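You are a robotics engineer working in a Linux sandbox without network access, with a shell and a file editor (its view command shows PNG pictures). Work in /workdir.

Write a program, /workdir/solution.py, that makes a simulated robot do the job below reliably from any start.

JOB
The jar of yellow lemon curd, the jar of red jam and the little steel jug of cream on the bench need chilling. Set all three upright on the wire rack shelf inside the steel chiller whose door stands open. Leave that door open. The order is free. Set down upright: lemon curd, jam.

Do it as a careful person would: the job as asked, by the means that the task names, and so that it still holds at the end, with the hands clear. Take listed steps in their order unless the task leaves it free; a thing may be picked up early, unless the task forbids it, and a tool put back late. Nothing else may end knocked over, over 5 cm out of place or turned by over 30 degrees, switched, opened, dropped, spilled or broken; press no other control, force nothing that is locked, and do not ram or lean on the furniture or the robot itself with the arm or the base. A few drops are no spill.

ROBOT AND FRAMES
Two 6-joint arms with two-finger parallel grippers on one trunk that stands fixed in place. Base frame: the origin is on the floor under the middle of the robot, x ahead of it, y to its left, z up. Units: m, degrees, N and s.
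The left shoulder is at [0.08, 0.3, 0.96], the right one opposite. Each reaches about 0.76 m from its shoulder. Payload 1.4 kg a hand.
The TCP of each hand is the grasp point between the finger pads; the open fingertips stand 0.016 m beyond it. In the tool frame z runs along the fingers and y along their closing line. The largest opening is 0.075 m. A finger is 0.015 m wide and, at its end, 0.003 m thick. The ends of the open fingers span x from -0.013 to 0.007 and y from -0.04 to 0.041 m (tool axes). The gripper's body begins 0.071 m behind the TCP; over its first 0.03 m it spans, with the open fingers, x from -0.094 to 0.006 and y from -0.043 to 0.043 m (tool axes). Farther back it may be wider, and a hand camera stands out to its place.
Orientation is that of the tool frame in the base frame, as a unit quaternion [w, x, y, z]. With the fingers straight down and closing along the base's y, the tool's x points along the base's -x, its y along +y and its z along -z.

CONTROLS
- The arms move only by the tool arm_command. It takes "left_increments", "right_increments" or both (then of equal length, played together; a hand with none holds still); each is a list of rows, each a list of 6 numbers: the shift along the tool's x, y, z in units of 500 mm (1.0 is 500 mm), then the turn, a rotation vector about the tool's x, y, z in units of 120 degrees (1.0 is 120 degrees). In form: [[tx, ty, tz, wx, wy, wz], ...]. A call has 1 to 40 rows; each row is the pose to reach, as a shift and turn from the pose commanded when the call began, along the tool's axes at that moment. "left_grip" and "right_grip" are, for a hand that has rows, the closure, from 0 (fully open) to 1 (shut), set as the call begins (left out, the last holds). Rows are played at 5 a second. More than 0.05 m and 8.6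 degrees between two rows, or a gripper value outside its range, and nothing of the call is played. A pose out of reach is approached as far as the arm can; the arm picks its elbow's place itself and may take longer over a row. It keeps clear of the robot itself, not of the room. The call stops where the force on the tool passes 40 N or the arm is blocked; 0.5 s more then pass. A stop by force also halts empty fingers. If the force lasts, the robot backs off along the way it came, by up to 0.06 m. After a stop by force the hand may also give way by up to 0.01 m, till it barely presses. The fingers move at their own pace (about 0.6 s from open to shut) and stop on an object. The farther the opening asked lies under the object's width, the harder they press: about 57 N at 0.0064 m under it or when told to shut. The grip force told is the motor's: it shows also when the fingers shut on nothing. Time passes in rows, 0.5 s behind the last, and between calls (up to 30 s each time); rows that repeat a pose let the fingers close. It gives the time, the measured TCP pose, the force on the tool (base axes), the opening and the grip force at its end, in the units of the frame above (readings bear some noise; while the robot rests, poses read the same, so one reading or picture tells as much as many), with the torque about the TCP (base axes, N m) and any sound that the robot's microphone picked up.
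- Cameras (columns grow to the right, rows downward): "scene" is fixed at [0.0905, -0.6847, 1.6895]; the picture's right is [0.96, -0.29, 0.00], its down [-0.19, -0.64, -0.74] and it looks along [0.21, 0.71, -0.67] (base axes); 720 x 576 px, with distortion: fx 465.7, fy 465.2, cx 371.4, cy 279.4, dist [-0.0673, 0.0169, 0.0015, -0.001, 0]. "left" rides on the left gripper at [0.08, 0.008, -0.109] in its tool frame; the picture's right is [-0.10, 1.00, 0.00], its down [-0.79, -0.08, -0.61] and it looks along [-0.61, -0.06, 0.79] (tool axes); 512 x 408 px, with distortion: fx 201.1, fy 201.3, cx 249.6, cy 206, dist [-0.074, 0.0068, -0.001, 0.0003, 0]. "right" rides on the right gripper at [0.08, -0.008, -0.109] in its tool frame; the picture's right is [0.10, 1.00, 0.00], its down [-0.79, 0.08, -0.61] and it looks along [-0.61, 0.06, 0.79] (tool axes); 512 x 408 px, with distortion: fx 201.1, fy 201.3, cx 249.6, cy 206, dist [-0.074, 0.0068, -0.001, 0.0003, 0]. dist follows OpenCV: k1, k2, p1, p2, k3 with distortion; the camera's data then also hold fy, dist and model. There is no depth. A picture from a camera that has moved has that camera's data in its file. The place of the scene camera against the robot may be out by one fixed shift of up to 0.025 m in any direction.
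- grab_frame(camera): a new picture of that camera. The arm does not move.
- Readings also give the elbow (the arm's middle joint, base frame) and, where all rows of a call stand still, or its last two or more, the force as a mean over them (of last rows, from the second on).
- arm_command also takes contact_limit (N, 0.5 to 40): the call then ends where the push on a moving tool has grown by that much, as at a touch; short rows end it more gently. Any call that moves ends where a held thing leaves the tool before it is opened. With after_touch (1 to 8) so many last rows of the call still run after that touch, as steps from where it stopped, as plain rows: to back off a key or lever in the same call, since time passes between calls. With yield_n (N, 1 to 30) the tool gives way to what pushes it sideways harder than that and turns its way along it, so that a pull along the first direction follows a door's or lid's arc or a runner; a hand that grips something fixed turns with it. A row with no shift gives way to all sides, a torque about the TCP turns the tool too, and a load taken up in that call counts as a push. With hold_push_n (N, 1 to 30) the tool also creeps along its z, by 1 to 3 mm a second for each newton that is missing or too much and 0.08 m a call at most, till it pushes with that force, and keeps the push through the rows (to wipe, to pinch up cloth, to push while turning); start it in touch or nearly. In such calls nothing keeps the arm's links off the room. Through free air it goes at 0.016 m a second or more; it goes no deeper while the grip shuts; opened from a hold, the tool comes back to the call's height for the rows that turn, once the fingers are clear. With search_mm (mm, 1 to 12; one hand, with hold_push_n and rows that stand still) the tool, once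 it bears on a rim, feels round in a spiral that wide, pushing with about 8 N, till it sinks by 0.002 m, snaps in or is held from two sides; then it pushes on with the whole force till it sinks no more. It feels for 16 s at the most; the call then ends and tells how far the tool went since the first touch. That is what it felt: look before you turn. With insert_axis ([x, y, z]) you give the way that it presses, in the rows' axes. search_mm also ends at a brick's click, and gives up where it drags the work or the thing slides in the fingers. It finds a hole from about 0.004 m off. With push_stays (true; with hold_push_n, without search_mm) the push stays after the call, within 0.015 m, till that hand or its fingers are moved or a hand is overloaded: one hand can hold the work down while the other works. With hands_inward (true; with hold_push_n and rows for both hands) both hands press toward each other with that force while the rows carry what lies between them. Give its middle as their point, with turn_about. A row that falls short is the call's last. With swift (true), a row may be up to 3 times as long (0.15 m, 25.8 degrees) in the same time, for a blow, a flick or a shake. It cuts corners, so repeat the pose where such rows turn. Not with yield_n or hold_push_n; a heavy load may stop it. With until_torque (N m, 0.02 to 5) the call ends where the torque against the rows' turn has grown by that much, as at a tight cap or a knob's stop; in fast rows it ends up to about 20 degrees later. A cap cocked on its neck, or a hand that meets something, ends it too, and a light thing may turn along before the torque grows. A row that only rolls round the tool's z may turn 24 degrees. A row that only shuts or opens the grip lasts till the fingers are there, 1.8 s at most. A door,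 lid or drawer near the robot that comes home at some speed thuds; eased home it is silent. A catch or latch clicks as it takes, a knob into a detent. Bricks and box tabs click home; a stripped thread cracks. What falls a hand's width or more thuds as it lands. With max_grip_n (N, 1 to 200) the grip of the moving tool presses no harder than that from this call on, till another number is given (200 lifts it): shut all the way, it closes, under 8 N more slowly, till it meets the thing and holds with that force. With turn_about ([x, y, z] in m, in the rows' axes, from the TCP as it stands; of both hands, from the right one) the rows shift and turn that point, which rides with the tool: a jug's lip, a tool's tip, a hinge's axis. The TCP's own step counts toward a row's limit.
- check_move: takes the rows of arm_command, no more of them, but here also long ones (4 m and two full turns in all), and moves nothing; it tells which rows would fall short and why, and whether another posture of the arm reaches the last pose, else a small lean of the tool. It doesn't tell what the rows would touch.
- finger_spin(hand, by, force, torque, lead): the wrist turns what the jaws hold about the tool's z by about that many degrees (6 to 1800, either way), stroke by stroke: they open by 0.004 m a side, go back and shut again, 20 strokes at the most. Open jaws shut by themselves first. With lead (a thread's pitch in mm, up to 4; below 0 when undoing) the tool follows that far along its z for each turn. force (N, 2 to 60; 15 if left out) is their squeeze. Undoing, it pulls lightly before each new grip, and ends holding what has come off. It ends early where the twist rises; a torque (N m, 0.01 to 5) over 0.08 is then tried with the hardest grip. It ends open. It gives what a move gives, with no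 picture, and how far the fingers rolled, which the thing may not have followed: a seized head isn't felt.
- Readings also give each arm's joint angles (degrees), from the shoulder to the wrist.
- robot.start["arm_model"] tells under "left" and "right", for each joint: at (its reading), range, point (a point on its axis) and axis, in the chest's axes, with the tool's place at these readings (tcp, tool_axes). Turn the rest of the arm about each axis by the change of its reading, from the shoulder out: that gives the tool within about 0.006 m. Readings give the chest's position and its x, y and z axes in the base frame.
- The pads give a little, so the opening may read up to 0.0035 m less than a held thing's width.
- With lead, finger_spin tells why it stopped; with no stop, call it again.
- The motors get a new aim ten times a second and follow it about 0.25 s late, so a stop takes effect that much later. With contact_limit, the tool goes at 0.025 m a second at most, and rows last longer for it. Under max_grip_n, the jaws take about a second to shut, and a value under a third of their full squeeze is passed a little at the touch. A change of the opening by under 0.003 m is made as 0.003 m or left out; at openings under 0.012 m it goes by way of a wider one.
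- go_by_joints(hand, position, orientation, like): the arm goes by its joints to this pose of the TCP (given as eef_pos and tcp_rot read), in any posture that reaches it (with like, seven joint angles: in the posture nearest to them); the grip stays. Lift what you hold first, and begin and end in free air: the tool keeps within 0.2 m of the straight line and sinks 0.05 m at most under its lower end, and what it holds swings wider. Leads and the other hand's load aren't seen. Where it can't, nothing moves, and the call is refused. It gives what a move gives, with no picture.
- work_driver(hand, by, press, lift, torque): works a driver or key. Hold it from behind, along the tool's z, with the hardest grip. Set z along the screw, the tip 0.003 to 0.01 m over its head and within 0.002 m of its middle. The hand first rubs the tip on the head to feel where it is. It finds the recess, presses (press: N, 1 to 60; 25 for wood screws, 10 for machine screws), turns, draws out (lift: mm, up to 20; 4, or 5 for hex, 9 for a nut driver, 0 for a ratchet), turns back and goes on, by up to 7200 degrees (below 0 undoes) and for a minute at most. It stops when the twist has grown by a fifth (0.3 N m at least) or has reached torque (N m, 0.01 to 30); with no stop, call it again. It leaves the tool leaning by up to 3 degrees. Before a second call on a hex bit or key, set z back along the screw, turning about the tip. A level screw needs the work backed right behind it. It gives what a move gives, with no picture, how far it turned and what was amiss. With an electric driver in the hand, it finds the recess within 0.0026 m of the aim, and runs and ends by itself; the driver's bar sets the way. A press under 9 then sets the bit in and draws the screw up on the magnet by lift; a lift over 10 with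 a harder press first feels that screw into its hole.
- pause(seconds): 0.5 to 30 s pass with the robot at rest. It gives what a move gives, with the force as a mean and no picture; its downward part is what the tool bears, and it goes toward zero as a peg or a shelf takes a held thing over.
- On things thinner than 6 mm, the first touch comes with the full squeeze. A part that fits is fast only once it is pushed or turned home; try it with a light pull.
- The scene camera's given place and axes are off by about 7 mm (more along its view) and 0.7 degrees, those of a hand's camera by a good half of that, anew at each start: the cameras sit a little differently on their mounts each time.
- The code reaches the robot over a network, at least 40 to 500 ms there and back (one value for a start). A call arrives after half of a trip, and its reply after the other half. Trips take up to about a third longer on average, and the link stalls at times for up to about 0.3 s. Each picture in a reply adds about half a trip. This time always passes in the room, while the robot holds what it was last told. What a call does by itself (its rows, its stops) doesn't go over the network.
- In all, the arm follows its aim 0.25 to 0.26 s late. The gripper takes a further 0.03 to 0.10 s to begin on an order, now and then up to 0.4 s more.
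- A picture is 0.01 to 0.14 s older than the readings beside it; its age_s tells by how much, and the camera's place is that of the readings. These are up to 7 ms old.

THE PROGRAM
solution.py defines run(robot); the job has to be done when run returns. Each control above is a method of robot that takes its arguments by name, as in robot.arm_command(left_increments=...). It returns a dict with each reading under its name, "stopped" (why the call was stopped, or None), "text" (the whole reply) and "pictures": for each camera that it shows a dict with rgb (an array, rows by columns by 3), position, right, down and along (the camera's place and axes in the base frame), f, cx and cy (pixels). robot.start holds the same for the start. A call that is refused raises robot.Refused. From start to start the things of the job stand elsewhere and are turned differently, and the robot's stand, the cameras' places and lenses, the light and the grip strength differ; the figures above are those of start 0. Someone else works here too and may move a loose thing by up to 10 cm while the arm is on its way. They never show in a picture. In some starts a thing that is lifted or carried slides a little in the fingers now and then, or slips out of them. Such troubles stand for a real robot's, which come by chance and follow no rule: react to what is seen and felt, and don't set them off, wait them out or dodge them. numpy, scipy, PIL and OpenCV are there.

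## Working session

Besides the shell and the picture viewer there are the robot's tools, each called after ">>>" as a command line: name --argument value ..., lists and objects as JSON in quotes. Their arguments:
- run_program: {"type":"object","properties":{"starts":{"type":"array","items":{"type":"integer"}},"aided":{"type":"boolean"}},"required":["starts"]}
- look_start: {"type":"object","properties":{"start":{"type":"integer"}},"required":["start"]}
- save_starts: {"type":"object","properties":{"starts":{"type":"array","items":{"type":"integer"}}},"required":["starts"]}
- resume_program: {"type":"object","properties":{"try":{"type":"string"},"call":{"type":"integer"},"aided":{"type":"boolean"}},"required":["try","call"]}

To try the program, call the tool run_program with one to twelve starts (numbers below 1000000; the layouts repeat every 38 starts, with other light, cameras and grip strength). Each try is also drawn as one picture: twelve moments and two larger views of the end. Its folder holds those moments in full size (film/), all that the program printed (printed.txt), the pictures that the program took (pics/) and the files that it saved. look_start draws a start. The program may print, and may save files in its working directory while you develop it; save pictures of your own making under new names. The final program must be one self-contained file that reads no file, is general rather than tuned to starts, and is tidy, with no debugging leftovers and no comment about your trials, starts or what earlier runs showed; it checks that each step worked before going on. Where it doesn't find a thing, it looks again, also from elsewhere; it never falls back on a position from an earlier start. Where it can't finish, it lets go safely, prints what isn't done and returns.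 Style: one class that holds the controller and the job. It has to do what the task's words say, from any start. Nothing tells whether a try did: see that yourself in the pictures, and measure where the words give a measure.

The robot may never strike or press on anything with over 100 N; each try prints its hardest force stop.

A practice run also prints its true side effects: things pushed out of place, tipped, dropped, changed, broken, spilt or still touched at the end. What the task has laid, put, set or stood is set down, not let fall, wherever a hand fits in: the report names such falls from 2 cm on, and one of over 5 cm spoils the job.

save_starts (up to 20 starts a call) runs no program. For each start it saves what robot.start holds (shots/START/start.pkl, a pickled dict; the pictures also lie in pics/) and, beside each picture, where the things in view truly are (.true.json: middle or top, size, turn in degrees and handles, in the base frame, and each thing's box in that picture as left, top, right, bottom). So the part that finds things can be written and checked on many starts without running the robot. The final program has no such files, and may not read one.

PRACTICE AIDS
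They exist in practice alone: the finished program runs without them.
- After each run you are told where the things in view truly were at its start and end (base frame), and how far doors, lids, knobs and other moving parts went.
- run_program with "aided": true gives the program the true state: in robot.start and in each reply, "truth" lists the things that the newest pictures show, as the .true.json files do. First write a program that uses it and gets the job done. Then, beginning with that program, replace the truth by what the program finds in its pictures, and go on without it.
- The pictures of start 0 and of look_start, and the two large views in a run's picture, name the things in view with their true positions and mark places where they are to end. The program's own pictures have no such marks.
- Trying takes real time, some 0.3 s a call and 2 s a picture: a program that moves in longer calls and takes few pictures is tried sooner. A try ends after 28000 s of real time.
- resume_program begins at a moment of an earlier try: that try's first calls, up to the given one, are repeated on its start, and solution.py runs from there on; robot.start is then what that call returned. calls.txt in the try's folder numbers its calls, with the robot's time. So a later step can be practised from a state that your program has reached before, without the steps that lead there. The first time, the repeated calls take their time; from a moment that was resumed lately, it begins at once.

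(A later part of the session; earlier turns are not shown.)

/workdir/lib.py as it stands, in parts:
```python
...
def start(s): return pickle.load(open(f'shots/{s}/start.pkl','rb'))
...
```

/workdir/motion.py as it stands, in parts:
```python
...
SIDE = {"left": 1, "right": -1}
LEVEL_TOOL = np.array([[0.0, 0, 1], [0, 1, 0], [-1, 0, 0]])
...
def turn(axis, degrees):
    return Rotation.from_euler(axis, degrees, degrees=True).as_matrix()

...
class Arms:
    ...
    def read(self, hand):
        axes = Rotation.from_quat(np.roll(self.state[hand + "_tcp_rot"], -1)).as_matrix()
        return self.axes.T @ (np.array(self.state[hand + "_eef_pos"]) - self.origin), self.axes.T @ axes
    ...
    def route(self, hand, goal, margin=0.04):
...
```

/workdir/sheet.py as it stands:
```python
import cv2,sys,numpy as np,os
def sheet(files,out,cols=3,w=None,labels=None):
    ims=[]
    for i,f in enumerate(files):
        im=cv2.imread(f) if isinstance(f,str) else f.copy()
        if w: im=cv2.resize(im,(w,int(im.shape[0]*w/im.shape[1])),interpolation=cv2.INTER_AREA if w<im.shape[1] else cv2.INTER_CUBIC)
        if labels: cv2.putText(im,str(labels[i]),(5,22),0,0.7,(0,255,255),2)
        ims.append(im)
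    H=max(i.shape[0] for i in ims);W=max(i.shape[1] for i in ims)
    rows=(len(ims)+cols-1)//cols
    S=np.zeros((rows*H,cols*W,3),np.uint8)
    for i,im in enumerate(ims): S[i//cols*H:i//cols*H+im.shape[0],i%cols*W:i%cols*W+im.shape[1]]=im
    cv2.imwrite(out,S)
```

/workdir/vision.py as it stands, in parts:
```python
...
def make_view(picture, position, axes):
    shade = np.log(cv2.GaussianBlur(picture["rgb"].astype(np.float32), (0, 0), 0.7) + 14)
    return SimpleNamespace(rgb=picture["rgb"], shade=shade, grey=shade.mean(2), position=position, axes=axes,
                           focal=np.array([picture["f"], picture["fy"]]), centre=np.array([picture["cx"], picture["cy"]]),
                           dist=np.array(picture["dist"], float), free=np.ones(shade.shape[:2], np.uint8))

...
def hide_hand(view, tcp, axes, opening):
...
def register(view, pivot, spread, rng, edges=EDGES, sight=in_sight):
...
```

View /workdir/pics/a.png

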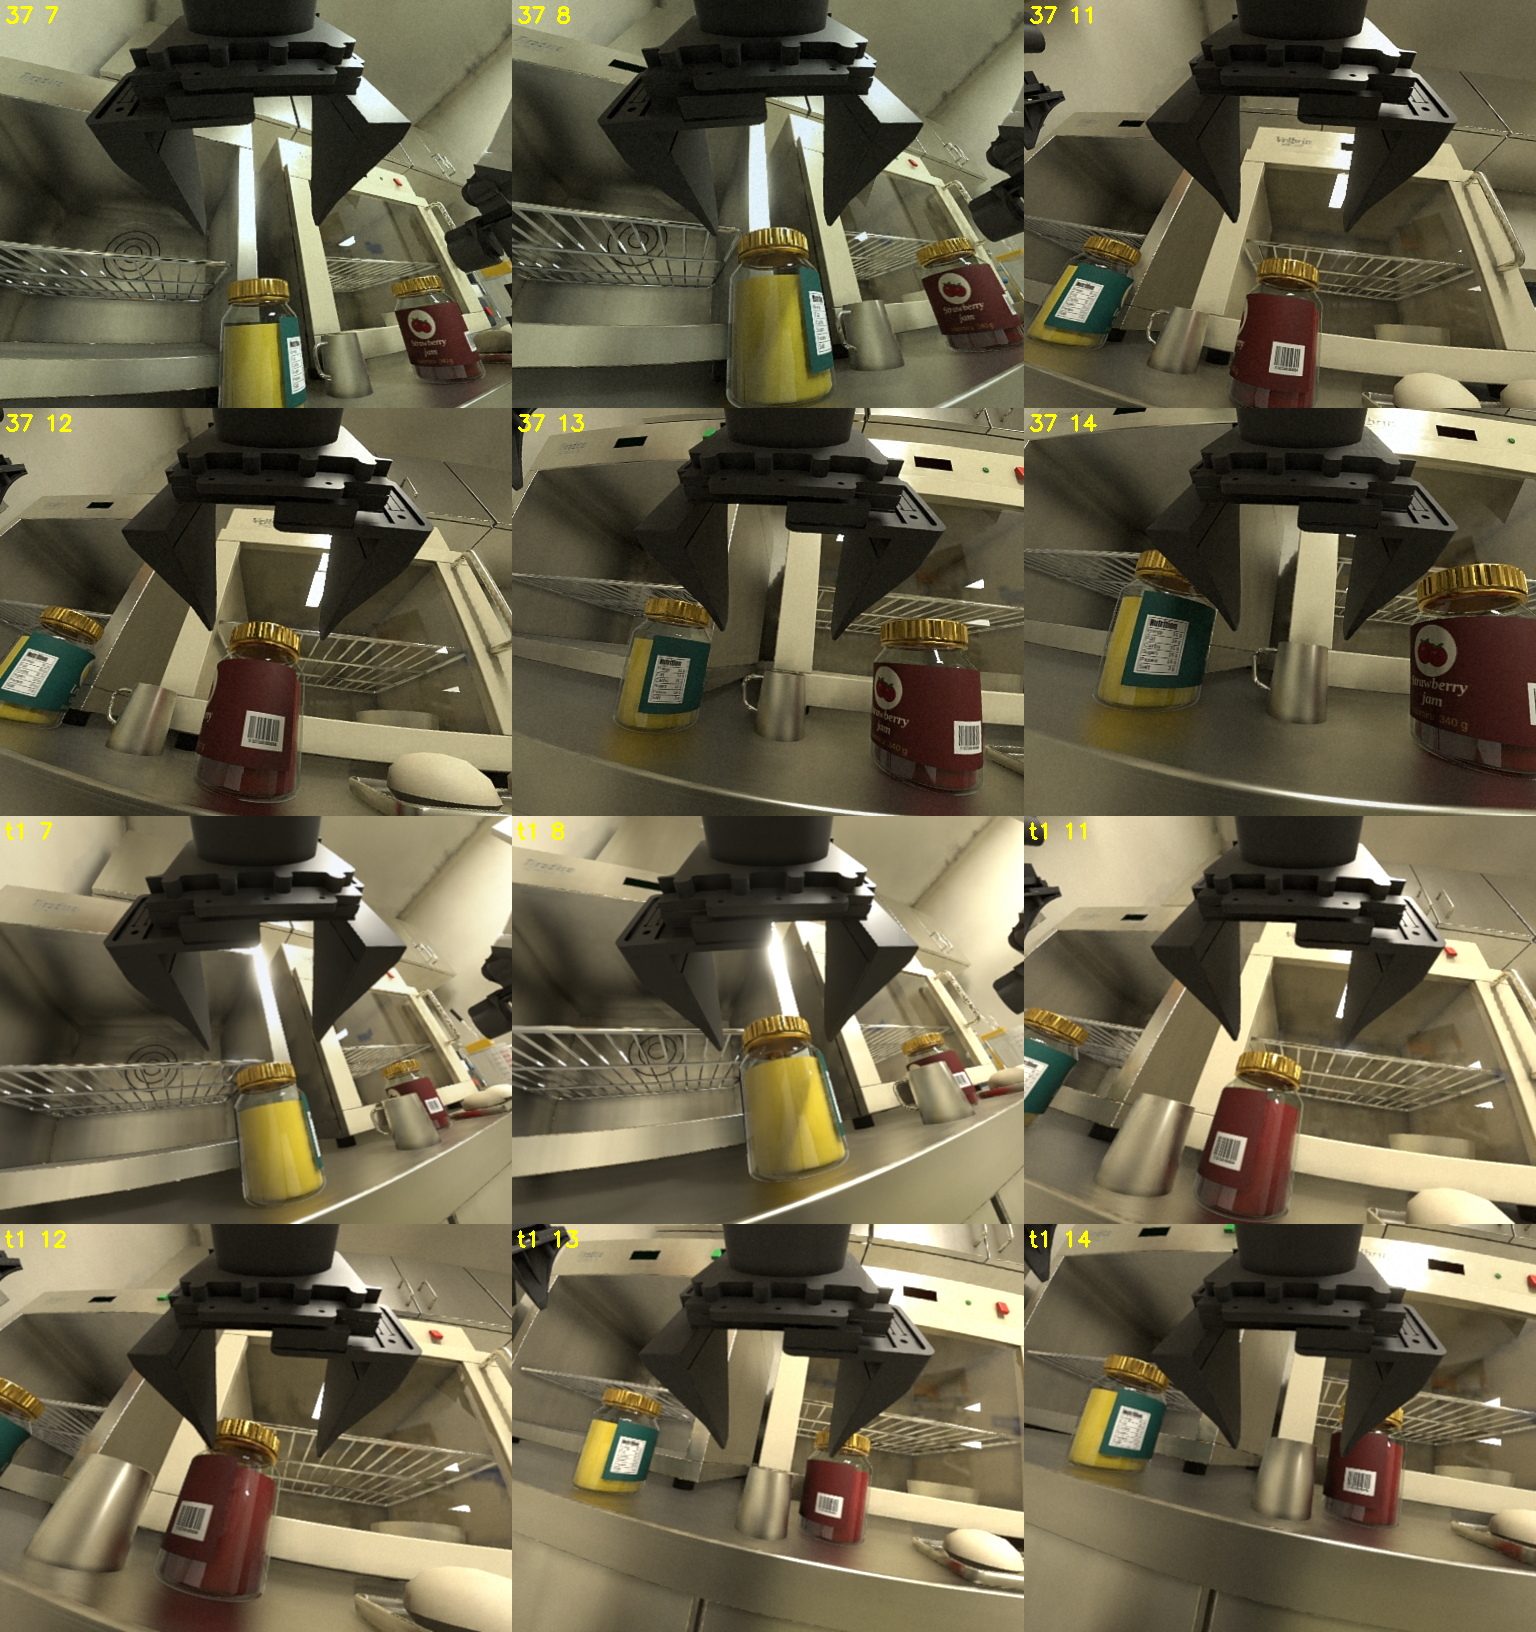

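```bash
mkdir -p /workdir/dev && cd /workdir && cat > dev/exp1_tail.py <<'E'

def finger_edges():
    rows = []
    for s in (-1, 1):
        for a, b, n in (((.006, .0396, .015), (.006, .0439, -.008), 8), ((.006, .0445, -.012), (.006, .0569, -.042), 10), ((-.0128, .0375, .008), (-.041, .0375, -.035), 12)):
            a, b = np.array(a) * [1, s, 1], np.array(b) * [1, s, 1]
            rows += [(*(a + (i + .5) / n * (b - a)), *((b - a) / np.linalg.norm(b - a)), 0) for i in range(n)]
    return np.array(rows)

def cam_axes(p):
    u, _, v = np.linalg.svd(np.array([p['right'], p['down'], p['along']]).T)
    return u @ v

def axes6(a):
    a = np.asarray(a)
    return turn("ZXY", a[..., [0, 2, 1]]) @ LEVEL_TOOL

class Exp(Arms):
    def true(self, hand):
        p, R = self.read(hand); s, t = self.bias[hand]
        return p + s, R @ t
    def pose6(self, hand):
        p, R = self.true(hand)
        h, r, q = Rotation.from_matrix(R @ LEVEL_TOOL.T).as_euler("ZXY", degrees=True)
        return np.r_[p, h, q, r]
    def pose(self, hand):
        return self.pose6(hand)[:5]
    def follow(self, hand, poses, step=0.03, grip=None, **options):
        nodes = [self.pose6(hand), *[np.r_[p, 0] for p in poses]]
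        rows = []
        for a, b in zip(nodes, nodes[1:]):
            count = max(np.linalg.norm((b - a)[:3]) / step, np.linalg.norm((b - a)[3:]) / (200 * step))
            rows.extend(np.linspace(a, b, int(count) + 2)[1:])
        position, axes = self.read(hand); s, t = self.bias[hand]
        if grip is not None: options[hand + '_grip'] = grip
        for first in range(0, len(rows), 40):
            part = np.array(rows[first:first + 40])
            aims = axes6(part[:, 3:]) @ t.T; spots = part[:, :3] - s
            steps = np.c_[(spots - position) @ axes / 0.5, Rotation.from_matrix(axes.T @ aims).as_rotvec(degrees=True) / 120]
            self.state = self.robot.arm_command(**{hand + "_increments": steps.tolist()}, **options)
            position, axes = spots[-1], aims[-1]
            if self.state["stopped"]:
                print('STOP', self.state['text'][:600]); return False
        return True
    def grip(self, hand, g, **o):
        self.state = self.robot.arm_command(**{hand + "_increments": [[0] * 6] * 4, hand + '_grip': g}, **o); self.show(hand, 'grip')
    def show(self, hand, tag, goal=None):
        e = self.pose6(hand) - (0 if goal is None else np.r_[goal, 0])
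        print(f"{tag:8s} {(e[:3]*1e3).round(1)} {e[3:].round(1)} F {self.state[hand+'_contact_force']} w {self.state[hand+'_gripper_width']} g {self.state[hand+'_grip_force']}")
    def settle(self, hand, goal, n=4):
        self.show(hand, 'arrive', goal)
        for i in range(n):
            self.follow(hand, [goal]); self.show(hand, ' settle', goal)
    def look(self, hand, tag='', update=True):
        r = self.robot.grab_frame(camera=hand); pic = r['pictures'][hand]
        p, R = self.read(hand); tp, tR = self.true(hand)
        A = R.T @ cam_axes(pic)
        if hand not in self.mount:
            v = make_view(pic, R.T @ (np.array(pic['position']) - self.origin - p), A)
            w = register(v, np.zeros(3), np.full(6, .003), self.rng, finger_edges(), lambda v, P: np.ones(len(P), bool))[0]
            self.mount[hand] = w.position
        v = make_view(pic, tp + tR @ self.mount[hand], tR @ A); hide_hand(v, tp, tR, self.state[hand + '_gripper_width'])
        w, ch, q, n = register(v, tp, np.array([.008] * 3 + [.045] * 3), self.rng)
        if q > 0.3 and update:
            self.bias[hand] = (tp + ch[:3] - p, R.T @ Rotation.from_rotvec(ch[3:]).as_matrix() @ tR)
        s, t = self.bias[hand]
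        T = {t['name']: t for t in r['truth']}.get(self.name)
        print(f"look {tag} q {q:.2f} n {n} change {(ch[:3]*1e3).round(1)} {np.degrees(ch[3:]).round(1)} bias {(s*1e3).round(1)} {Rotation.from_matrix(t).as_rotvec(degrees=True).round(1)}", T and ((np.array(T['centre']) - self.origin).round(3), T['tilt'], T['foot_top_z']))
        self.log.append((hand, tag, self.state, r, w.position, w.axes, self.bias[hand], self.mount[hand]))

def run(robot):
    import pickle
    np.set_printoptions(suppress=True, linewidth=200)
    a = Exp(robot); T = {t['name']: t for t in robot.start['truth']}; a.log = []; a.mount = {}
    a.bias = {h: (np.zeros(3), np.eye(3)) for h in SIDE}
    a.axes = np.eye(3); a.origin = np.array(T['blast chiller door']['pivot']) + [0.037, -0.246, -0.92]
    feet = {}
    for n in ('lemon curd jar', 'little milk jug', 'strawberry jam jar'):
        c = np.array(T[n]['centre']) - a.origin; c[2] = 0.9
        if 'jug' in n: c -= 0.0095 * np.array([np.cos(np.radians(T[n]['yaw'])), np.sin(np.radians(T[n]['yaw'])), 0])
        feet[n] = c; a.posts.append([c[0], c[1], 0.045, T[n]['foot_top_z'][1]])
    try:
      for h, n, head, pitch, high, slot, head2 in (('left', 'lemon curd jar', -10, 2, 0.107, [0.075, 0.123], 0), ('left', 'little milk jug', -15, 15, 0.04, [0.075, 0.0], -5)):
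        a.name = n; f = feet[n]; d = np.array([np.cos(np.radians(head)), np.sin(np.radians(head)), 0, 0, 0]); up = np.array([0, 0, 1, 0, 0])
        g = np.r_[f + [0, 0, high], head, pitch]
        for goal in (g - 0.11 * d + 0.04 * up,):
            path, gap = a.route(h, goal); print('gap', gap); a.follow(h, path); a.look(h, 'pre')
        a.follow(h, [g - 0.06 * d]); a.look(h, 'near'); a.settle(h, g - 0.06 * d, 5); a.look(h, 'near2')
        a.follow(h, [g - 0.03 * d], 0.01); a.settle(h, g - 0.03 * d, 2); a.follow(h, [g], 0.01); a.settle(h, g, 2); a.look(h, 'at', False)
        a.grip(h, 1.0); a.look(h, 'shut', False)
        a.follow(h, [g + 0.03 * up], 0.01); a.show(h, 'lifted', g + 0.03 * up); a.look(h, 'lifted')
        p = np.r_[slot, 1.06 + high, head2, pitch]; d2 = np.array([np.cos(np.radians(head2)), np.sin(np.radians(head2)), 0, 0, 0])
        pre = p - 0.13 * d2 + 0.014 * up
        a.follow(h, [np.r_[g[:2], pre[2], g[3:]], pre], 0.02); a.show(h, 'front', pre); a.look(h, 'front'); a.settle(h, pre, 2)
        a.follow(h, [p + 0.014 * up], 0.015); a.settle(h, p + 0.014 * up, 1); a.look(h, 'in', False)
        for i in range(9):
            goal = p.copy(); goal[2] = a.pose(h)[2] - 0.003; a.follow(h, [goal]); a.show(h, 'down', p)
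        a.look(h, 'down', False); a.grip(h, 0.0); a.look(h, 'open', False)
        a.follow(h, [a.pose(h) - 0.13 * d2], 0.015); a.look(h, 'out'); a.posts.pop(0)
    finally:
        pickle.dump((a.origin, a.log), open('log.pkl', 'wb'))
E
cat motion.py vision.py dev/exp1_tail.py > solution.py
```

```text
(no output)
```

>>> run_program --starts '[18]' --aided true

```text
start 18: the program ran to its end; ended at 87 s after 84 calls; force stops 1, the hardest at 46 N; side effects: none; picture: runs/008_start18/film.png
truly, at the start (base frame, m): little milk jug middle [0.456, 0.166, 0.93], turned -61.0 degrees; lemon curd jar middle [0.474, 0.289, 0.957], turned -31.0 degrees; strawberry jam jar middle [0.433, 0.057, 0.957], turned 175.0 degrees; right dough roll middle [0.45, -0.18, 0.92], turned 90.0 degrees; small dough roll tray middle [0.45, -0.13, 0.906], turned -90.0 degrees; left dough roll middle [0.45, -0.08, 0.92], turned 90.0 degrees; blast chiller door middle [0.246, 0.519, 1.105], turned to 90.0 degrees (shut 0.0, open 100.0); spare lids drawer middle [0.574, 0.28, 0.711], slid to 0.0 (shut 0.0, open 0.42); dough prover door middle [0.548, -0.301, 1.106], turned to 0.0 degrees (shut 0.0, open 100.0); prover water dish middle [0.64, -0.39, 0.968], turned 90.0 degrees; water jug middle [0.486, -0.647, 0.965], turned -130.0 degrees; bulk cupboard left door middle [0.428, -0.258, 0.501], turned to 0.0 degrees (shut 0.0, open 100.0)
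truly, at the end (base frame, m): little milk jug middle [0.612, 0.28, 1.09], turned -51.0 degrees; lemon curd jar middle [0.602, 0.413, 1.117], turned -21.0 degrees; strawberry jam jar middle [0.433, 0.057, 0.957], turned 175.0 degrees; right dough roll middle [0.45, -0.18, 0.92], turned 90.0 degrees; small dough roll tray middle [0.45, -0.13, 0.906], turned -90.0 degrees; left dough roll middle [0.45, -0.08, 0.92], turned 90.0 degrees; blast chiller switch middle [0.525, 0.12, 1.346], turned to 0.0 degrees (shut 0.0, open 24.0); blast chiller door middle [0.246, 0.519, 1.105], turned to 90.0 degrees (shut 0.0, open 100.0); dough prover door middle [0.548, -0.301, 1.106], turned to 0.0 degrees (shut 0.0, open 100.0); prover water dish middle [0.64, -0.39, 0.968], turned 90.0 degrees; water jug middle [0.486, -0.647, 0.965], turned -130.0 degrees; bulk cupboard left door middle [0.428, -0.258, 0.501], turned to 0.0 degrees (shut 0.0, open 100.0); spare lids drawer middle [0.574, 0.28, 0.711], slid to 0.0 (shut 0.0, open 0.42)
truly, parts that move: blast chiller door turns from 0 (shut) to 100 (open) degrees: 90 at the start, 90 to 90 on the way, 90 at the end; spare lids drawer slides from 0 (shut) to 420 (open) mm: 0 at the start, 0 to 0 on the way, 0 at the end; dough prover door turns from 0 (shut) to 100 (open) degrees: 0 at the start, 0 to 0 on the way, 0 at the end; bulk cupboard left door turns from 0 (shut) to 100 (open) degrees: 0 at the start, 0 to 0 on the way, 0 at the end; blast chiller switch turns from 0 (shut) to 24 (open) degrees: 0 at the start, 0 to 0 on the way, 0 at the end; mint leaves drawer slides from 0 (shut) to 115 (open) mm: 0 at the start, 0 to 0 on the way, 0 at the end
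4,  0.93 ]), 0, [0.9, 0.96])
grip     [ -77.  -114.8  942.4] [-14.8  14.7  -0. ] F [-2.9, 0.7, 0.5] w 0.0481 g 53.1
look shut q 0.53 n 276 change [-0.2 -1.4 -0.1] [ 0.1 -0.  -0.1] bias [-7.   0.3  7.8] [ 0.4 -2.2 -2.7] (array([-0.074, -0.125,  0.93 ]), 0, [0.9, 0.96])
lifted   [ -3.6   2.1 -14.3] [0.  2.3 0.2] F [-0.2, 0.5, -3.5] w 0.0481 g 53.1
look lifted q 0.50 n 281 change [-1.2 -1.5 -1. ] [0.1 0.4 0. ] bias [-8.2 -1.2  6.7] [ 0.4 -1.8 -2.7] (array([-0.08 , -0.123,  0.942]), 3, [0.91, 0.974])
front    [-4.5 -0.9 -1.8] [ 0.2  0.5 -1.1] F [-1.9, 0.8, -2.5] w 0.0481 g 53.4
look front q 0.53 n 219 change [-1.4  1.9  0.8] [ 0.1 -0.3 -0.2] bias [-9.6  0.7  7.5] [ 0.5 -2.  -2.5] (array([-0.055,  0.003,  1.102]), 1, [1.071, 1.132])
arrive   [-5.9  1.  -1. ] [-0.   0.2 -1. ] F [-1.9, 0.8, -2.5] w 0.0481 g 53.4
 settle  [-1.   1.2  0.8] [ 0.1  0.1 -0.1] F [-1.4, 0.8, -2.8] w 0.0481 g 52.8
 settle  [0.7 0.1 3.2] [-0.2 -0.6  0. ] F [-0.2, 0.5, -0.1] w 0.0481 g 52.8
arrive   [-0.7 -0.1  6.5] [-0.5 -0.8  0.5] F [-7.1, 0.1, -4.4] w 0.0481 g 53.0
 settle  [-0.5  0.2  2.8] [ 0.1 -0.   0.5] F [0.8, 0.5, 0.2] w 0.0481 g 52.9
look in q 0.25 n 55 change [0.9 2.  3.1] [0.  0.7 0. ] bias [-9.6  0.7  7.5] [ 0.5 -2.  -2.5] (array([ 0.081, -0.008,  1.105]), 1, [1.074, 1.135])
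down     [ 1.1 -0.8 11.2] [ 0.3  0.6 -0.4] F [-3.0, 0.2, -2.6] w 0.0481 g 53.1
down     [ 1.8 -0.9  9.4] [ 0.1  0.1 -0.3] F [2.8, 0.4, 0.7] w 0.0481 g 53.1
down     [ 0.8 -0.8  2.6] [ 0.2  0.3 -0.1] F [4.4, 0.1, 1.9] w 0.0481 g 53.0
down     [ 2.  -0.6  2.4] [-0.2 -0.5  0.2] F [8.5, -1.1, 2.8] w 0.0481 g 52.9
down     [ 1.5 -0.2  2.1] [-0.1 -0.9  0.1] F [3.7, 0.1, 2.0] w 0.0481 g 53.5
down     [1.5 0.  1.6] [-0.1 -0.9  0.1] F [0.5, -1.1, -1.0] w 0.0481 g 53.0
down     [0.8 0.2 1.9] [-0.1 -0.9  0.1] F [3.1, 0.0, 0.0] w 0.0481 g 52.5
down     [0.4 0.1 1.6] [ 0.2 -0.5  0. ] F [1.1, 0.1, -1.5] w 0.0481 g 52.5
down     [0.3 0.1 1.5] [-0.  -0.5  0. ] F [1.8, 0.1, -0.4] w 0.0481 g 53.3
look down q 0.24 n 53 change [-2.2 -4.7  3.5] [0.2 0.2 0.8] bias [-9.6  0.7  7.5] [ 0.5 -2.  -2.5] (array([ 0.082, -0.01 ,  1.09 ]), 0, [1.06, 1.12])
grip     [  72.9    0.1 1097.2] [-5.1 15.6 -0.1] F [0.9, -0.7, -0.7] w 0.0751 g 0.0
look open q 0.25 n 61 change [-1.4 -2.2  3. ] [0.3 0.7 0.2] bias [-9.6  0.7  7.5] [ 0.5 -2.  -2.5] (array([ 0.082, -0.01 ,  1.09 ]), 0, [1.06, 1.12])
look out q 0.60 n 216 change [ 0.2 -2.7  1.3] [ 0.1 -0.1  0.1] bias [-9.4 -1.9  8.8] [ 0.4 -2.1 -2.4] (array([ 0.082, -0.01 ,  1.09 ]), 0, [1.06, 1.12])
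```

```bash
cd /workdir && head -62 runs/008_start18/printed.txt | cut -c1-420; cat > dev/showlog.py <<'E'
import sys,pickle; sys.path.insert(0,'/workdir')
from sheet import sheet
o,log=pickle.load(open(f'/workdir/runs/{sys.argv[1]}/log.pkl','rb'))
idx=[int(i) for i in sys.argv[2].split(',')]
print([(i,l[1]) for i,l in enumerate(log)])
sheet([log[i][3]['pictures'][log[i][0]]['rgb'][::-1,::-1,::-1].copy() for i in idx],'/workdir/pics/a.png',4,w=400,labels=[f'{i} {log[i][1]}' for i in idx])
E
python dev/showlog.py 008_start18 2,3,5,6,7,9,10,13,14,16,17,21
```

```text
gap 0.014033821480579564
look pre q 0.65 n 412 change [-12.1  -0.2   7.4] [-2.  -1.9 -0.5] bias [-12.1  -0.2   7.4] [ 0.5 -2.2 -1.6] (array([-0.056, -0.001,  0.957]), 0, [0.9, 1.015])
look near q 0.52 n 344 change [1.3 2.5 1.4] [-0.3  0.7 -0.2] bias [-10.8   2.3   8.8] [ 0.7 -1.6 -2.1] (array([-0.056, -0.001,  0.957]), 0, [0.9, 1.015])
arrive   [-2.5  0.1 -6.6] [-0.   1.5 -1.9] F [-2.1, 1.2, 1.3] w 0.0751 g 0.0
 settle  [-0.6  1.6 -1.3] [ 0.2  0.2 -0.1] F [-2.6, -0.3, 0.8] w 0.0751 g 0.0
 settle  [-0.4  0.2 -0.6] [ 0.1  0.1 -0.2] F [-1.7, 0.8, -1.2] w 0.0751 g 0.0
 settle  [0.9 0.6 1.4] [-0.  -0.2  0. ] F [-2.3, -1.2, 2.4] w 0.0751 g 0.1
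 settle  [ 0.9 -0.7  2.3] [-0.2 -0.5  0. ] F [-1.3, 1.3, 3.9] w 0.0751 g 0.1
 settle  [ 0.8  0.2 -0.2] [0.3 0.1 0.3] F [0.2, 1.7, 0.1] w 0.0751 g 0.0
look near2 q 0.55 n 342 change [ 0.7 -1.5  0.1] [-0.2 -0.5  0.3] bias [-10.1   0.8   8.9] [ 0.4 -2.1 -2.2] (array([-0.056, -0.001,  0.957]), 0, [0.9, 1.015])
arrive   [-1.8 -1.  -3. ] [-0.1  0.6 -0. ] F [-3.3, 0.2, 0.7] w 0.0751 g 0.0
 settle  [1.4 0.7 1.4] [-0.  -0.  -0.1] F [-3.5, -0.9, 0.9] w 0.0751 g 0.0
 settle  [1.4 0.4 1.9] [-0.1 -0.2 -0. ] F [2.1, 0.1, 0.7] w 0.0751 g 0.0
arrive   [-1.8  1.6 -2.1] [-0.2 -0.1  0.1] F [-5.1, 0.5, 1.0] w 0.0751 g 0.1
 settle  [ 0.3 -0.3  0.4] [ 0.1 -0.2  0.1] F [0.8, 0.6, -1.5] w 0.0751 g 0.0
 settle  [ 0.4 -0.3  0.5] [ 0.1 -0.2  0.1] F [-2.5, 0.9, -1.5] w 0.0751 g 0.0
look at q 0.50 n 310 change [ 0.  -0.3 -0.5] [ 0.1 -0.1  0. ] bias [-10.1   0.8   8.9] [ 0.4 -2.1 -2.2] (array([-0.056, -0.001,  0.957]), 0, [0.9, 1.015])
grip     [ -55.2   -1.4 1007.1] [-9.7  2.1 -0.2] F [0.0, 0.8, -1.1] w 0.0632 g 53.1
look shut q 0.52 n 314 change [-0.3 -0.6 -0.5] [ 0.1 -0.1  0.1] bias [-10.1   0.8   8.9] [ 0.4 -2.1 -2.2] (array([-0.056, -0.002,  0.958]), 0, [0.9, 1.015])
lifted   [ -6.6  -1.  -27.2] [ 0.2  4.9 -1.1] F [0.9, 1.1, -7.0] w 0.0632 g 52.8
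look lifted q 0.53 n 311 change [ 0.3 -0.7 -1.6] [-0.1  0.2  0.2] bias [-9.8  0.1  7.3] [ 0.3 -2.  -2.4] (array([-0.068, -0.003,  0.96 ]), 5, [0.898, 1.021])
front    [-14.   -3.9 -24.4] [ 0.4  4.3 -3.2] F [0.1, 0.6, -4.6] w 0.0632 g 53.4
look front q 0.38 n 121 change [-0.5  0.5 -1.7] [-0.3 -0.2 -0.1] bias [-10.2   0.6   5.6] [ 0.5 -2.1 -2.7] (array([-0.074,  0.116,  1.108]), 5, [1.046, 1.17])
arrive   [-14.4  -3.4 -26.1] [ 0.2  4.1 -3.5] F [0.1, 0.6, -4.6] w 0.0632 g 53.4
 settle  [-0.7  1.5  1.1] [-0.1  0.1 -0.6] F [-2.4, -2.1, -4.3] w 0.0632 g 52.7
 settle  [ 1.  -0.9  1.5] [0.1 0.1 0.1] F [-2.8, 0.1, -5.4] w 0.0632 g 52.6
STOP time_s: 31.1
left_eef_pos: [0.5771, 0.4124, 1.1622]
left_tcp_rot: [0.628, 0.009, 0.778, 0.014]
left_contact_force: [0.2, 1.1, 0.4]
left_wrist_torque: [-0.01, 0.1, -0.06]
left_gripper_width: 0.0632
left_grip_force: 53.8
left_joint angles: [-16.7, 8.3, 0.0, 87.4, 7.0, 74.2, -5.5]
left_elbow: [0.1159, 0.3169, 1.2211]
right_eef_pos: [0.3053, -0.3006, 0.8838]
right_tcp_rot: [-0.001, 0.001, 1.0, 0.003]
right_contact_force: [-0.2, 0.5, 0.4]
right_wrist_torque: [0.03, -0.01, -0.03]
right_gripper_width: 0.0751
right_grip_force: 0.0
right_joint angles: [-0.3, 8.1, 0.0, 118.4, 53.6, 89.7, -0.2]
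right_elb
arrive   [-38.1   0.  -13.2] [ 0.2  8.  -0.8] F [0.2, 1.1, 0.4] w 0.0632 g 53.8
 settle  [  4.8   2.8 -15. ] [ 0.3  1.8 -0.3] F [-11.0, -2.1, -9.4] w 0.0632 g 52.6
look in q 0.28 n 72 change [-0.2  4.2  1.1] [-0.7  0.8 -0.3] bias [-10.2   0.6   5.6] [ 0.5 -2.1 -2.7] (array([0.076, 0.126, 1.118]), 2, [1.059, 1.178])
down     [ 7.4  1.9 -1.5] [ 0.  -1.   0.1] F [4.3, 1.3, -0.6] w 0.0632 g 52.6
down     [ 1.   0.2 -1.7] [-0.  -0.8 -0. ] F [7.1, 2.2, 0.6] w 0.0632 g 53.1
down     [ 0.5 -0.3 -1.8] [ 0.  -0.8  0.1] F [6.5, 2.0, 0.5] w 0.0632 g 52.5
down     [-0.2 -0.8 -1.9] [-0.  -0.7 -0. ] F [0.0, 0.0, -4.4] w 0.0632 g 53.0
down     [-0.4 -0.6 -2.1] [ 0.  -0.5  0.1] F [0.9, 0.3, -3.3] w 0.0632 g 52.7
down     [-0.7  0.1 -2.4] [-0.  -0.5  0.1] F [-2.5, -1.5, -4.7] w 0.0632 g 52.4
down     [-1.  -0.7 -2.3] [ 0.1 -0.  -0. ] F [0.7, 0.6, -2.9] w 0.0632 g 53.0
down     [-1.  -0.2 -2.5] [ 0.1 -0.  -0. ] F [-1.9, 0.3, -3.2] w 0.0632 g 52.5
down     [-0.9  0.2 -2.6] [ 0.  -0.1  0.1] F [-1.3, 0.3, -0.2] w 0.0632 g 52.8
look down q 0.32 n 104 change [-0.9 -3.6  5.3] [0.1 0.4 0.4] bias [-10.2   0.6   5.6] [ 0.5 -2.1 -2.7] (array([0.072, 0.123, 1.118]), 0, [1.06, 1.176])
grip     [  75.5  123.5 1171.8] [-0.1  0.3  0.5] F [-0.2, 0.0, -1.0] w 0.0751 g 0.1
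look open q 0.36 n 115 change [-1.9 -1.7  0.8] [ 0.   0.7 -0. ] bias [-10.2   0.6   5.6] [ 0.5 -2.1 -2.7] (array([0.072, 0.123, 1.117]), 0, [1.06, 1.175])
look out q 0.62 n 105 change [-1.4 -2.   2.8] [ 0.3  0.2 -0.1] bias [-11.6  -1.3   8.3] [ 0.6 -2.  -2.4] (array([0.072, 0.123, 1.117]), 0, [1.06, 1.175])
gap 0.030493190288543734
look pre q 0.63 n 332 change [ 2.2  0.3 -0.5] [-0.2  0.   0.3] bias [-9.4 -1.   7.8] [ 0.4 -2.  -2.6] (array([-0.074, -0.124,  0.93 ]), 0, [0.9, 0.96])
look near q 0.55 n 262 change [ 1.4  0.3 -0.1] [-0.1  0.  -0.1] bias [-7.9 -0.7  7.7] [ 0.5 -2.  -2.7] (array([-0.074, -0.124,  0.93 ]), 0, [0.9, 0.96])
[(0, 'pre'), (1, 'near'), (2, 'near2'), (3, 'at'), (4, 'shut'), (5, 'lifted'), (6, 'front'), (7, 'in'), (8, 'down'), (9, 'open'), (10, 'out'), (11, 'pre'), (12, 'near'), (13, 'near2'), (14, 'at'), (15, 'shut'), (16, 'lifted'), (17, 'front'), (18, 'in'), (19, 'down'), (20, 'open'), (21, 'out')]
```

View /workdir/pics/a.png

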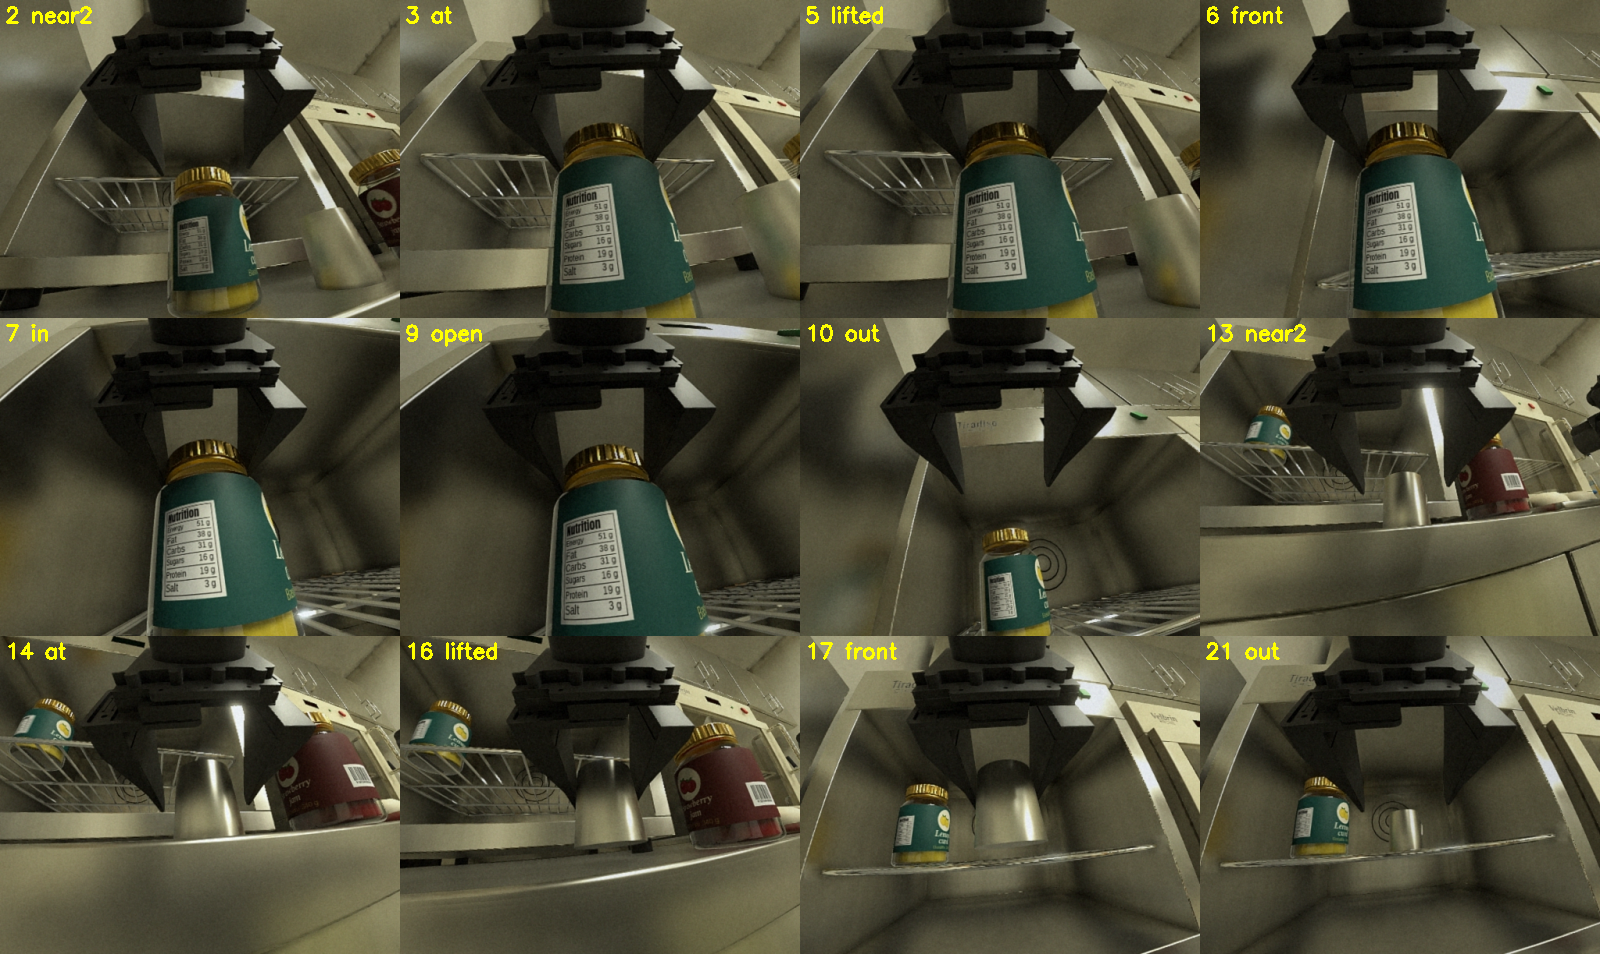

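```bash
cd /workdir && sed -n 15,45p runs/008_start18/calls.txt | cut -c1-330; ls runs/008_start18 runs/008_start18/film; sed -n 62,80p runs/008_start18/printed.txt | cut -c1-200
```

```text
15 17.5 s arm_command
16 18.3 s arm_command
17 18.4 s grab_frame
18 20.5 s arm_command
19 20.6 s grab_frame
20 22.1 s arm_command
21 22.2 s grab_frame
22 26.3 s arm_command
23 26.5 s grab_frame
24 27.8 s arm_command
25 28.6 s arm_command
26 31.1 s arm_command
27 32.2 s arm_command
28 32.3 s grab_frame
29 33.3 s arm_command
30 34.1 s arm_command
31 34.9 s arm_command
32 35.8 s arm_command
33 36.6 s arm_command
34 37.5 s arm_command
35 38.3 s arm_command
36 39.2 s arm_command
37 40.0 s arm_command
38 40.1 s grab_frame
39 41.7 s arm_command
40 41.8 s grab_frame
41 44.4 s arm_command
42 44.5 s grab_frame
43 48.9 s arm_command
44 49.1 s grab_frame
45 50.6 s arm_command
runs/008_start18:
calls.txt
film
film.png
log.pkl
pics
printed.txt
solution.py

runs/008_start18/film:
00_0s.png
01_6s.png
02_17s.png
03_22s.png
04_33s.png
05_38s.png
06_51s.png
07_57s.png
08_69s.png
09_74s.png
10_87s.png
11_87s.png
look near q 0.55 n 262 change [ 1.4  0.3 -0.1] [-0.1  0.  -0.1] bias [-7.9 -0.7  7.7] [ 0.5 -2.  -2.7] (array([-0.074, -0.124,  0.93 ]), 0, [0.9, 0.96])
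arrive   [-2.7  0.2 -6. ] [ 0.1  1.  -0.4] F [-0.4, 1.4, 3.6] w 0.0751 g 0.1
 settle  [-1.6  0.8 -4.8] [-0.1  0.7 -0. ] F [0.4, -0.4, -1.0] w 0.0751 g 0.0
 settle  [-0.9  0.7 -1.9] [ 0.   0.1 -0.2] F [1.2, -1.8, -3.2] w 0.0751 g 0.1
 settle  [ 0.6 -0.2  1.4] [-0.2 -0.3  0.2] F [-0.8, -0.4, -2.3] w 0.0751 g 0.1
 settle  [0.6 0.2 1.6] [ 0.2 -0.4  0.2] F [0.4, 0.5, -1.0] w 0.0751 g 0.0
 settle  [ 0.  -0.4  0.3] [ 0.3 -0.1  0.2] F [0.0, 1.7, 0.7] w 0.0751 g 0.1
look near2 q 0.55 n 266 change [0.9 1.  0.1] [-0.  -0.2  0.1] bias [-7.   0.3  7.8] [ 0.4 -2.2 -2.7] (array([-0.074, -0.124,  0.93 ]), 0, [0.9, 0.96])
arrive   [-2.5 -1.2 -2.2] [-0.2  0.7 -0.1] F [-5.0, 2.2, 0.2] w 0.0751 g 0.1
 settle  [0.9 0.4 1.7] [ 0.2 -0.3 -0. ] F [-2.2, -0.3, 1.0] w 0.0751 g 0.0
 settle  [1.1 0.2 1.3] [ 0.2 -0.3 -0. ] F [-3.1, -0.3, 1.9] w 0.0751 g 0.0
arrive   [-2.3 -0.6 -1.8] [-0.2  0.4 -0.1] F [-3.6, 0.2, 1.0] w 0.0751 g 0.2
 settle  [0.6 0.1 1.7] [-0.3 -0.2 -0. ] F [-2.2, -0.1, 1.1] w 0.0751 g 0.1
 settle  [1.5 0.8 2.3] [ 0.2 -0.3 -0. ] F [-3.9, 2.5, -0.2] w 0.0751 g 0.2
look at q 0.49 n 206 change [-0.3 -1.4 -0.1] [ 0.1  0.1 -0.1] bias [-7.   0.3  7.8] [ 0.4 -2.2 -2.7] (array([-0.074, -0.124,  0.93 ]), 0, [0.9, 0.96])
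grip     [ -77.  -114.8  942.4] [-14.8  14.7  -0. ] F [-2.9, 0.7, 0.5] w 0.0481 g 53.1
look shut q 0.53 n 276 change [-0.2 -1.4 -0.1] [ 0.1 -0.  -0.1] bias [-7.   0.3  7.8] [ 0.4 -2.2 -2.7] (array([-0.074, -0.125,  0.93 ]), 0, [0.9, 0.96])
lifted   [ -3.6   2.1 -14.3] [0.  2.3 0.2] F [-0.2, 0.5, -3.5] w 0.0481 g 53.1
look lifted q 0.50 n 281 change [-1.2 -1.5 -1. ] [0.1 0.4 0. ] bias [-8.2 -1.2  6.7] [ 0.4 -1.8 -2.7] (array([-0.08 , -0.123,  0.942]), 3, [0.91, 0.974])
```

View /workdir/runs/008_start18/film.png

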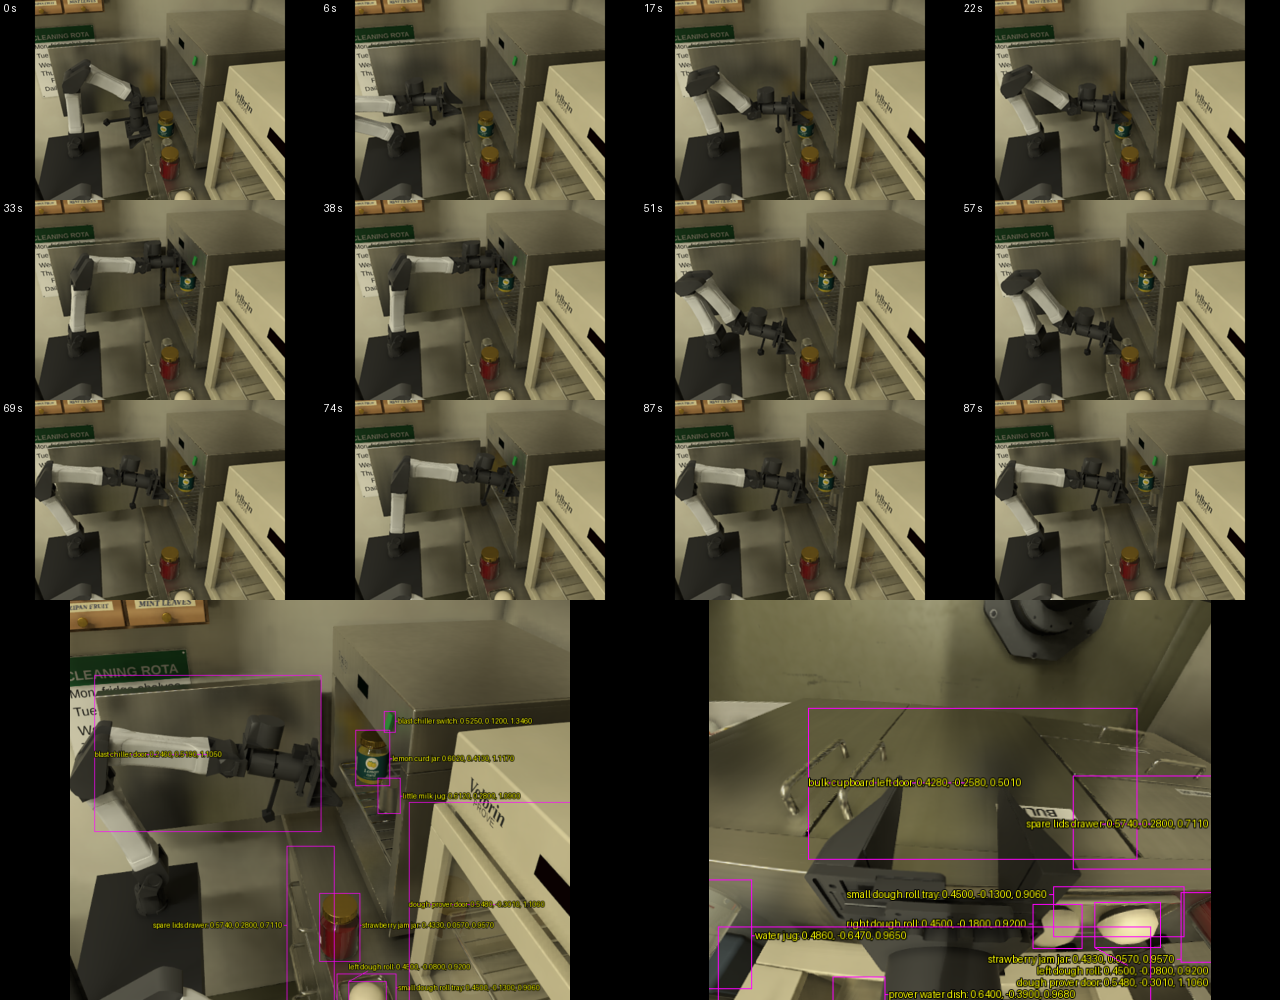

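```bash
cd /workdir && python - <<'E'
s=open('dev/exp1_tail.py').read()
s=s[:s.index('def run(robot):')]
open('dev/exp_base.py','w').write(s)
E
cat > dev/exp2.py <<'E'
def run(robot):
    np.set_printoptions(suppress=True, linewidth=200)
    a = Exp(robot); a.log = []; a.mount = {}; h='left'; a.name='lemon curd jar'
    a.bias = {h: (np.array([-.0102,.0006,.0056]), Rotation.from_rotvec([.5,-2.1,-2.7],degrees=True).as_matrix())}
    a.axes = np.eye(3); a.origin = np.array([.53,.29,0])
    a.show(h,'begin')
    for i in range(13):
        a.state=robot.arm_command(left_increments=[[0,0,.01/.5,0,0,0]]); a.show(h,'fwd'); 
        if a.state['stopped'] or i==12: print(a.state['text'][650:])
        if a.state['stopped']: break
    r=robot.grab_frame(camera='scene'); print([ (t['centre'],t['foot_top_z']) for t in r['truth'] if t['name']==a.name])
    for i in range(14):
        a.state=robot.arm_command(left_increments=[[-.003/.5,0,0,0,0,0]]); a.show(h,'up'); 
        if a.state['stopped']: break
    print(a.state['text'][650:])
    r=robot.grab_frame(camera='scene'); print([ (t['centre'],t['foot_top_z']) for t in r['truth'] if t['name']==a.name])
E
cat motion.py vision.py dev/exp_base.py dev/exp2.py > solution.py
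```

```text
(no output)
```

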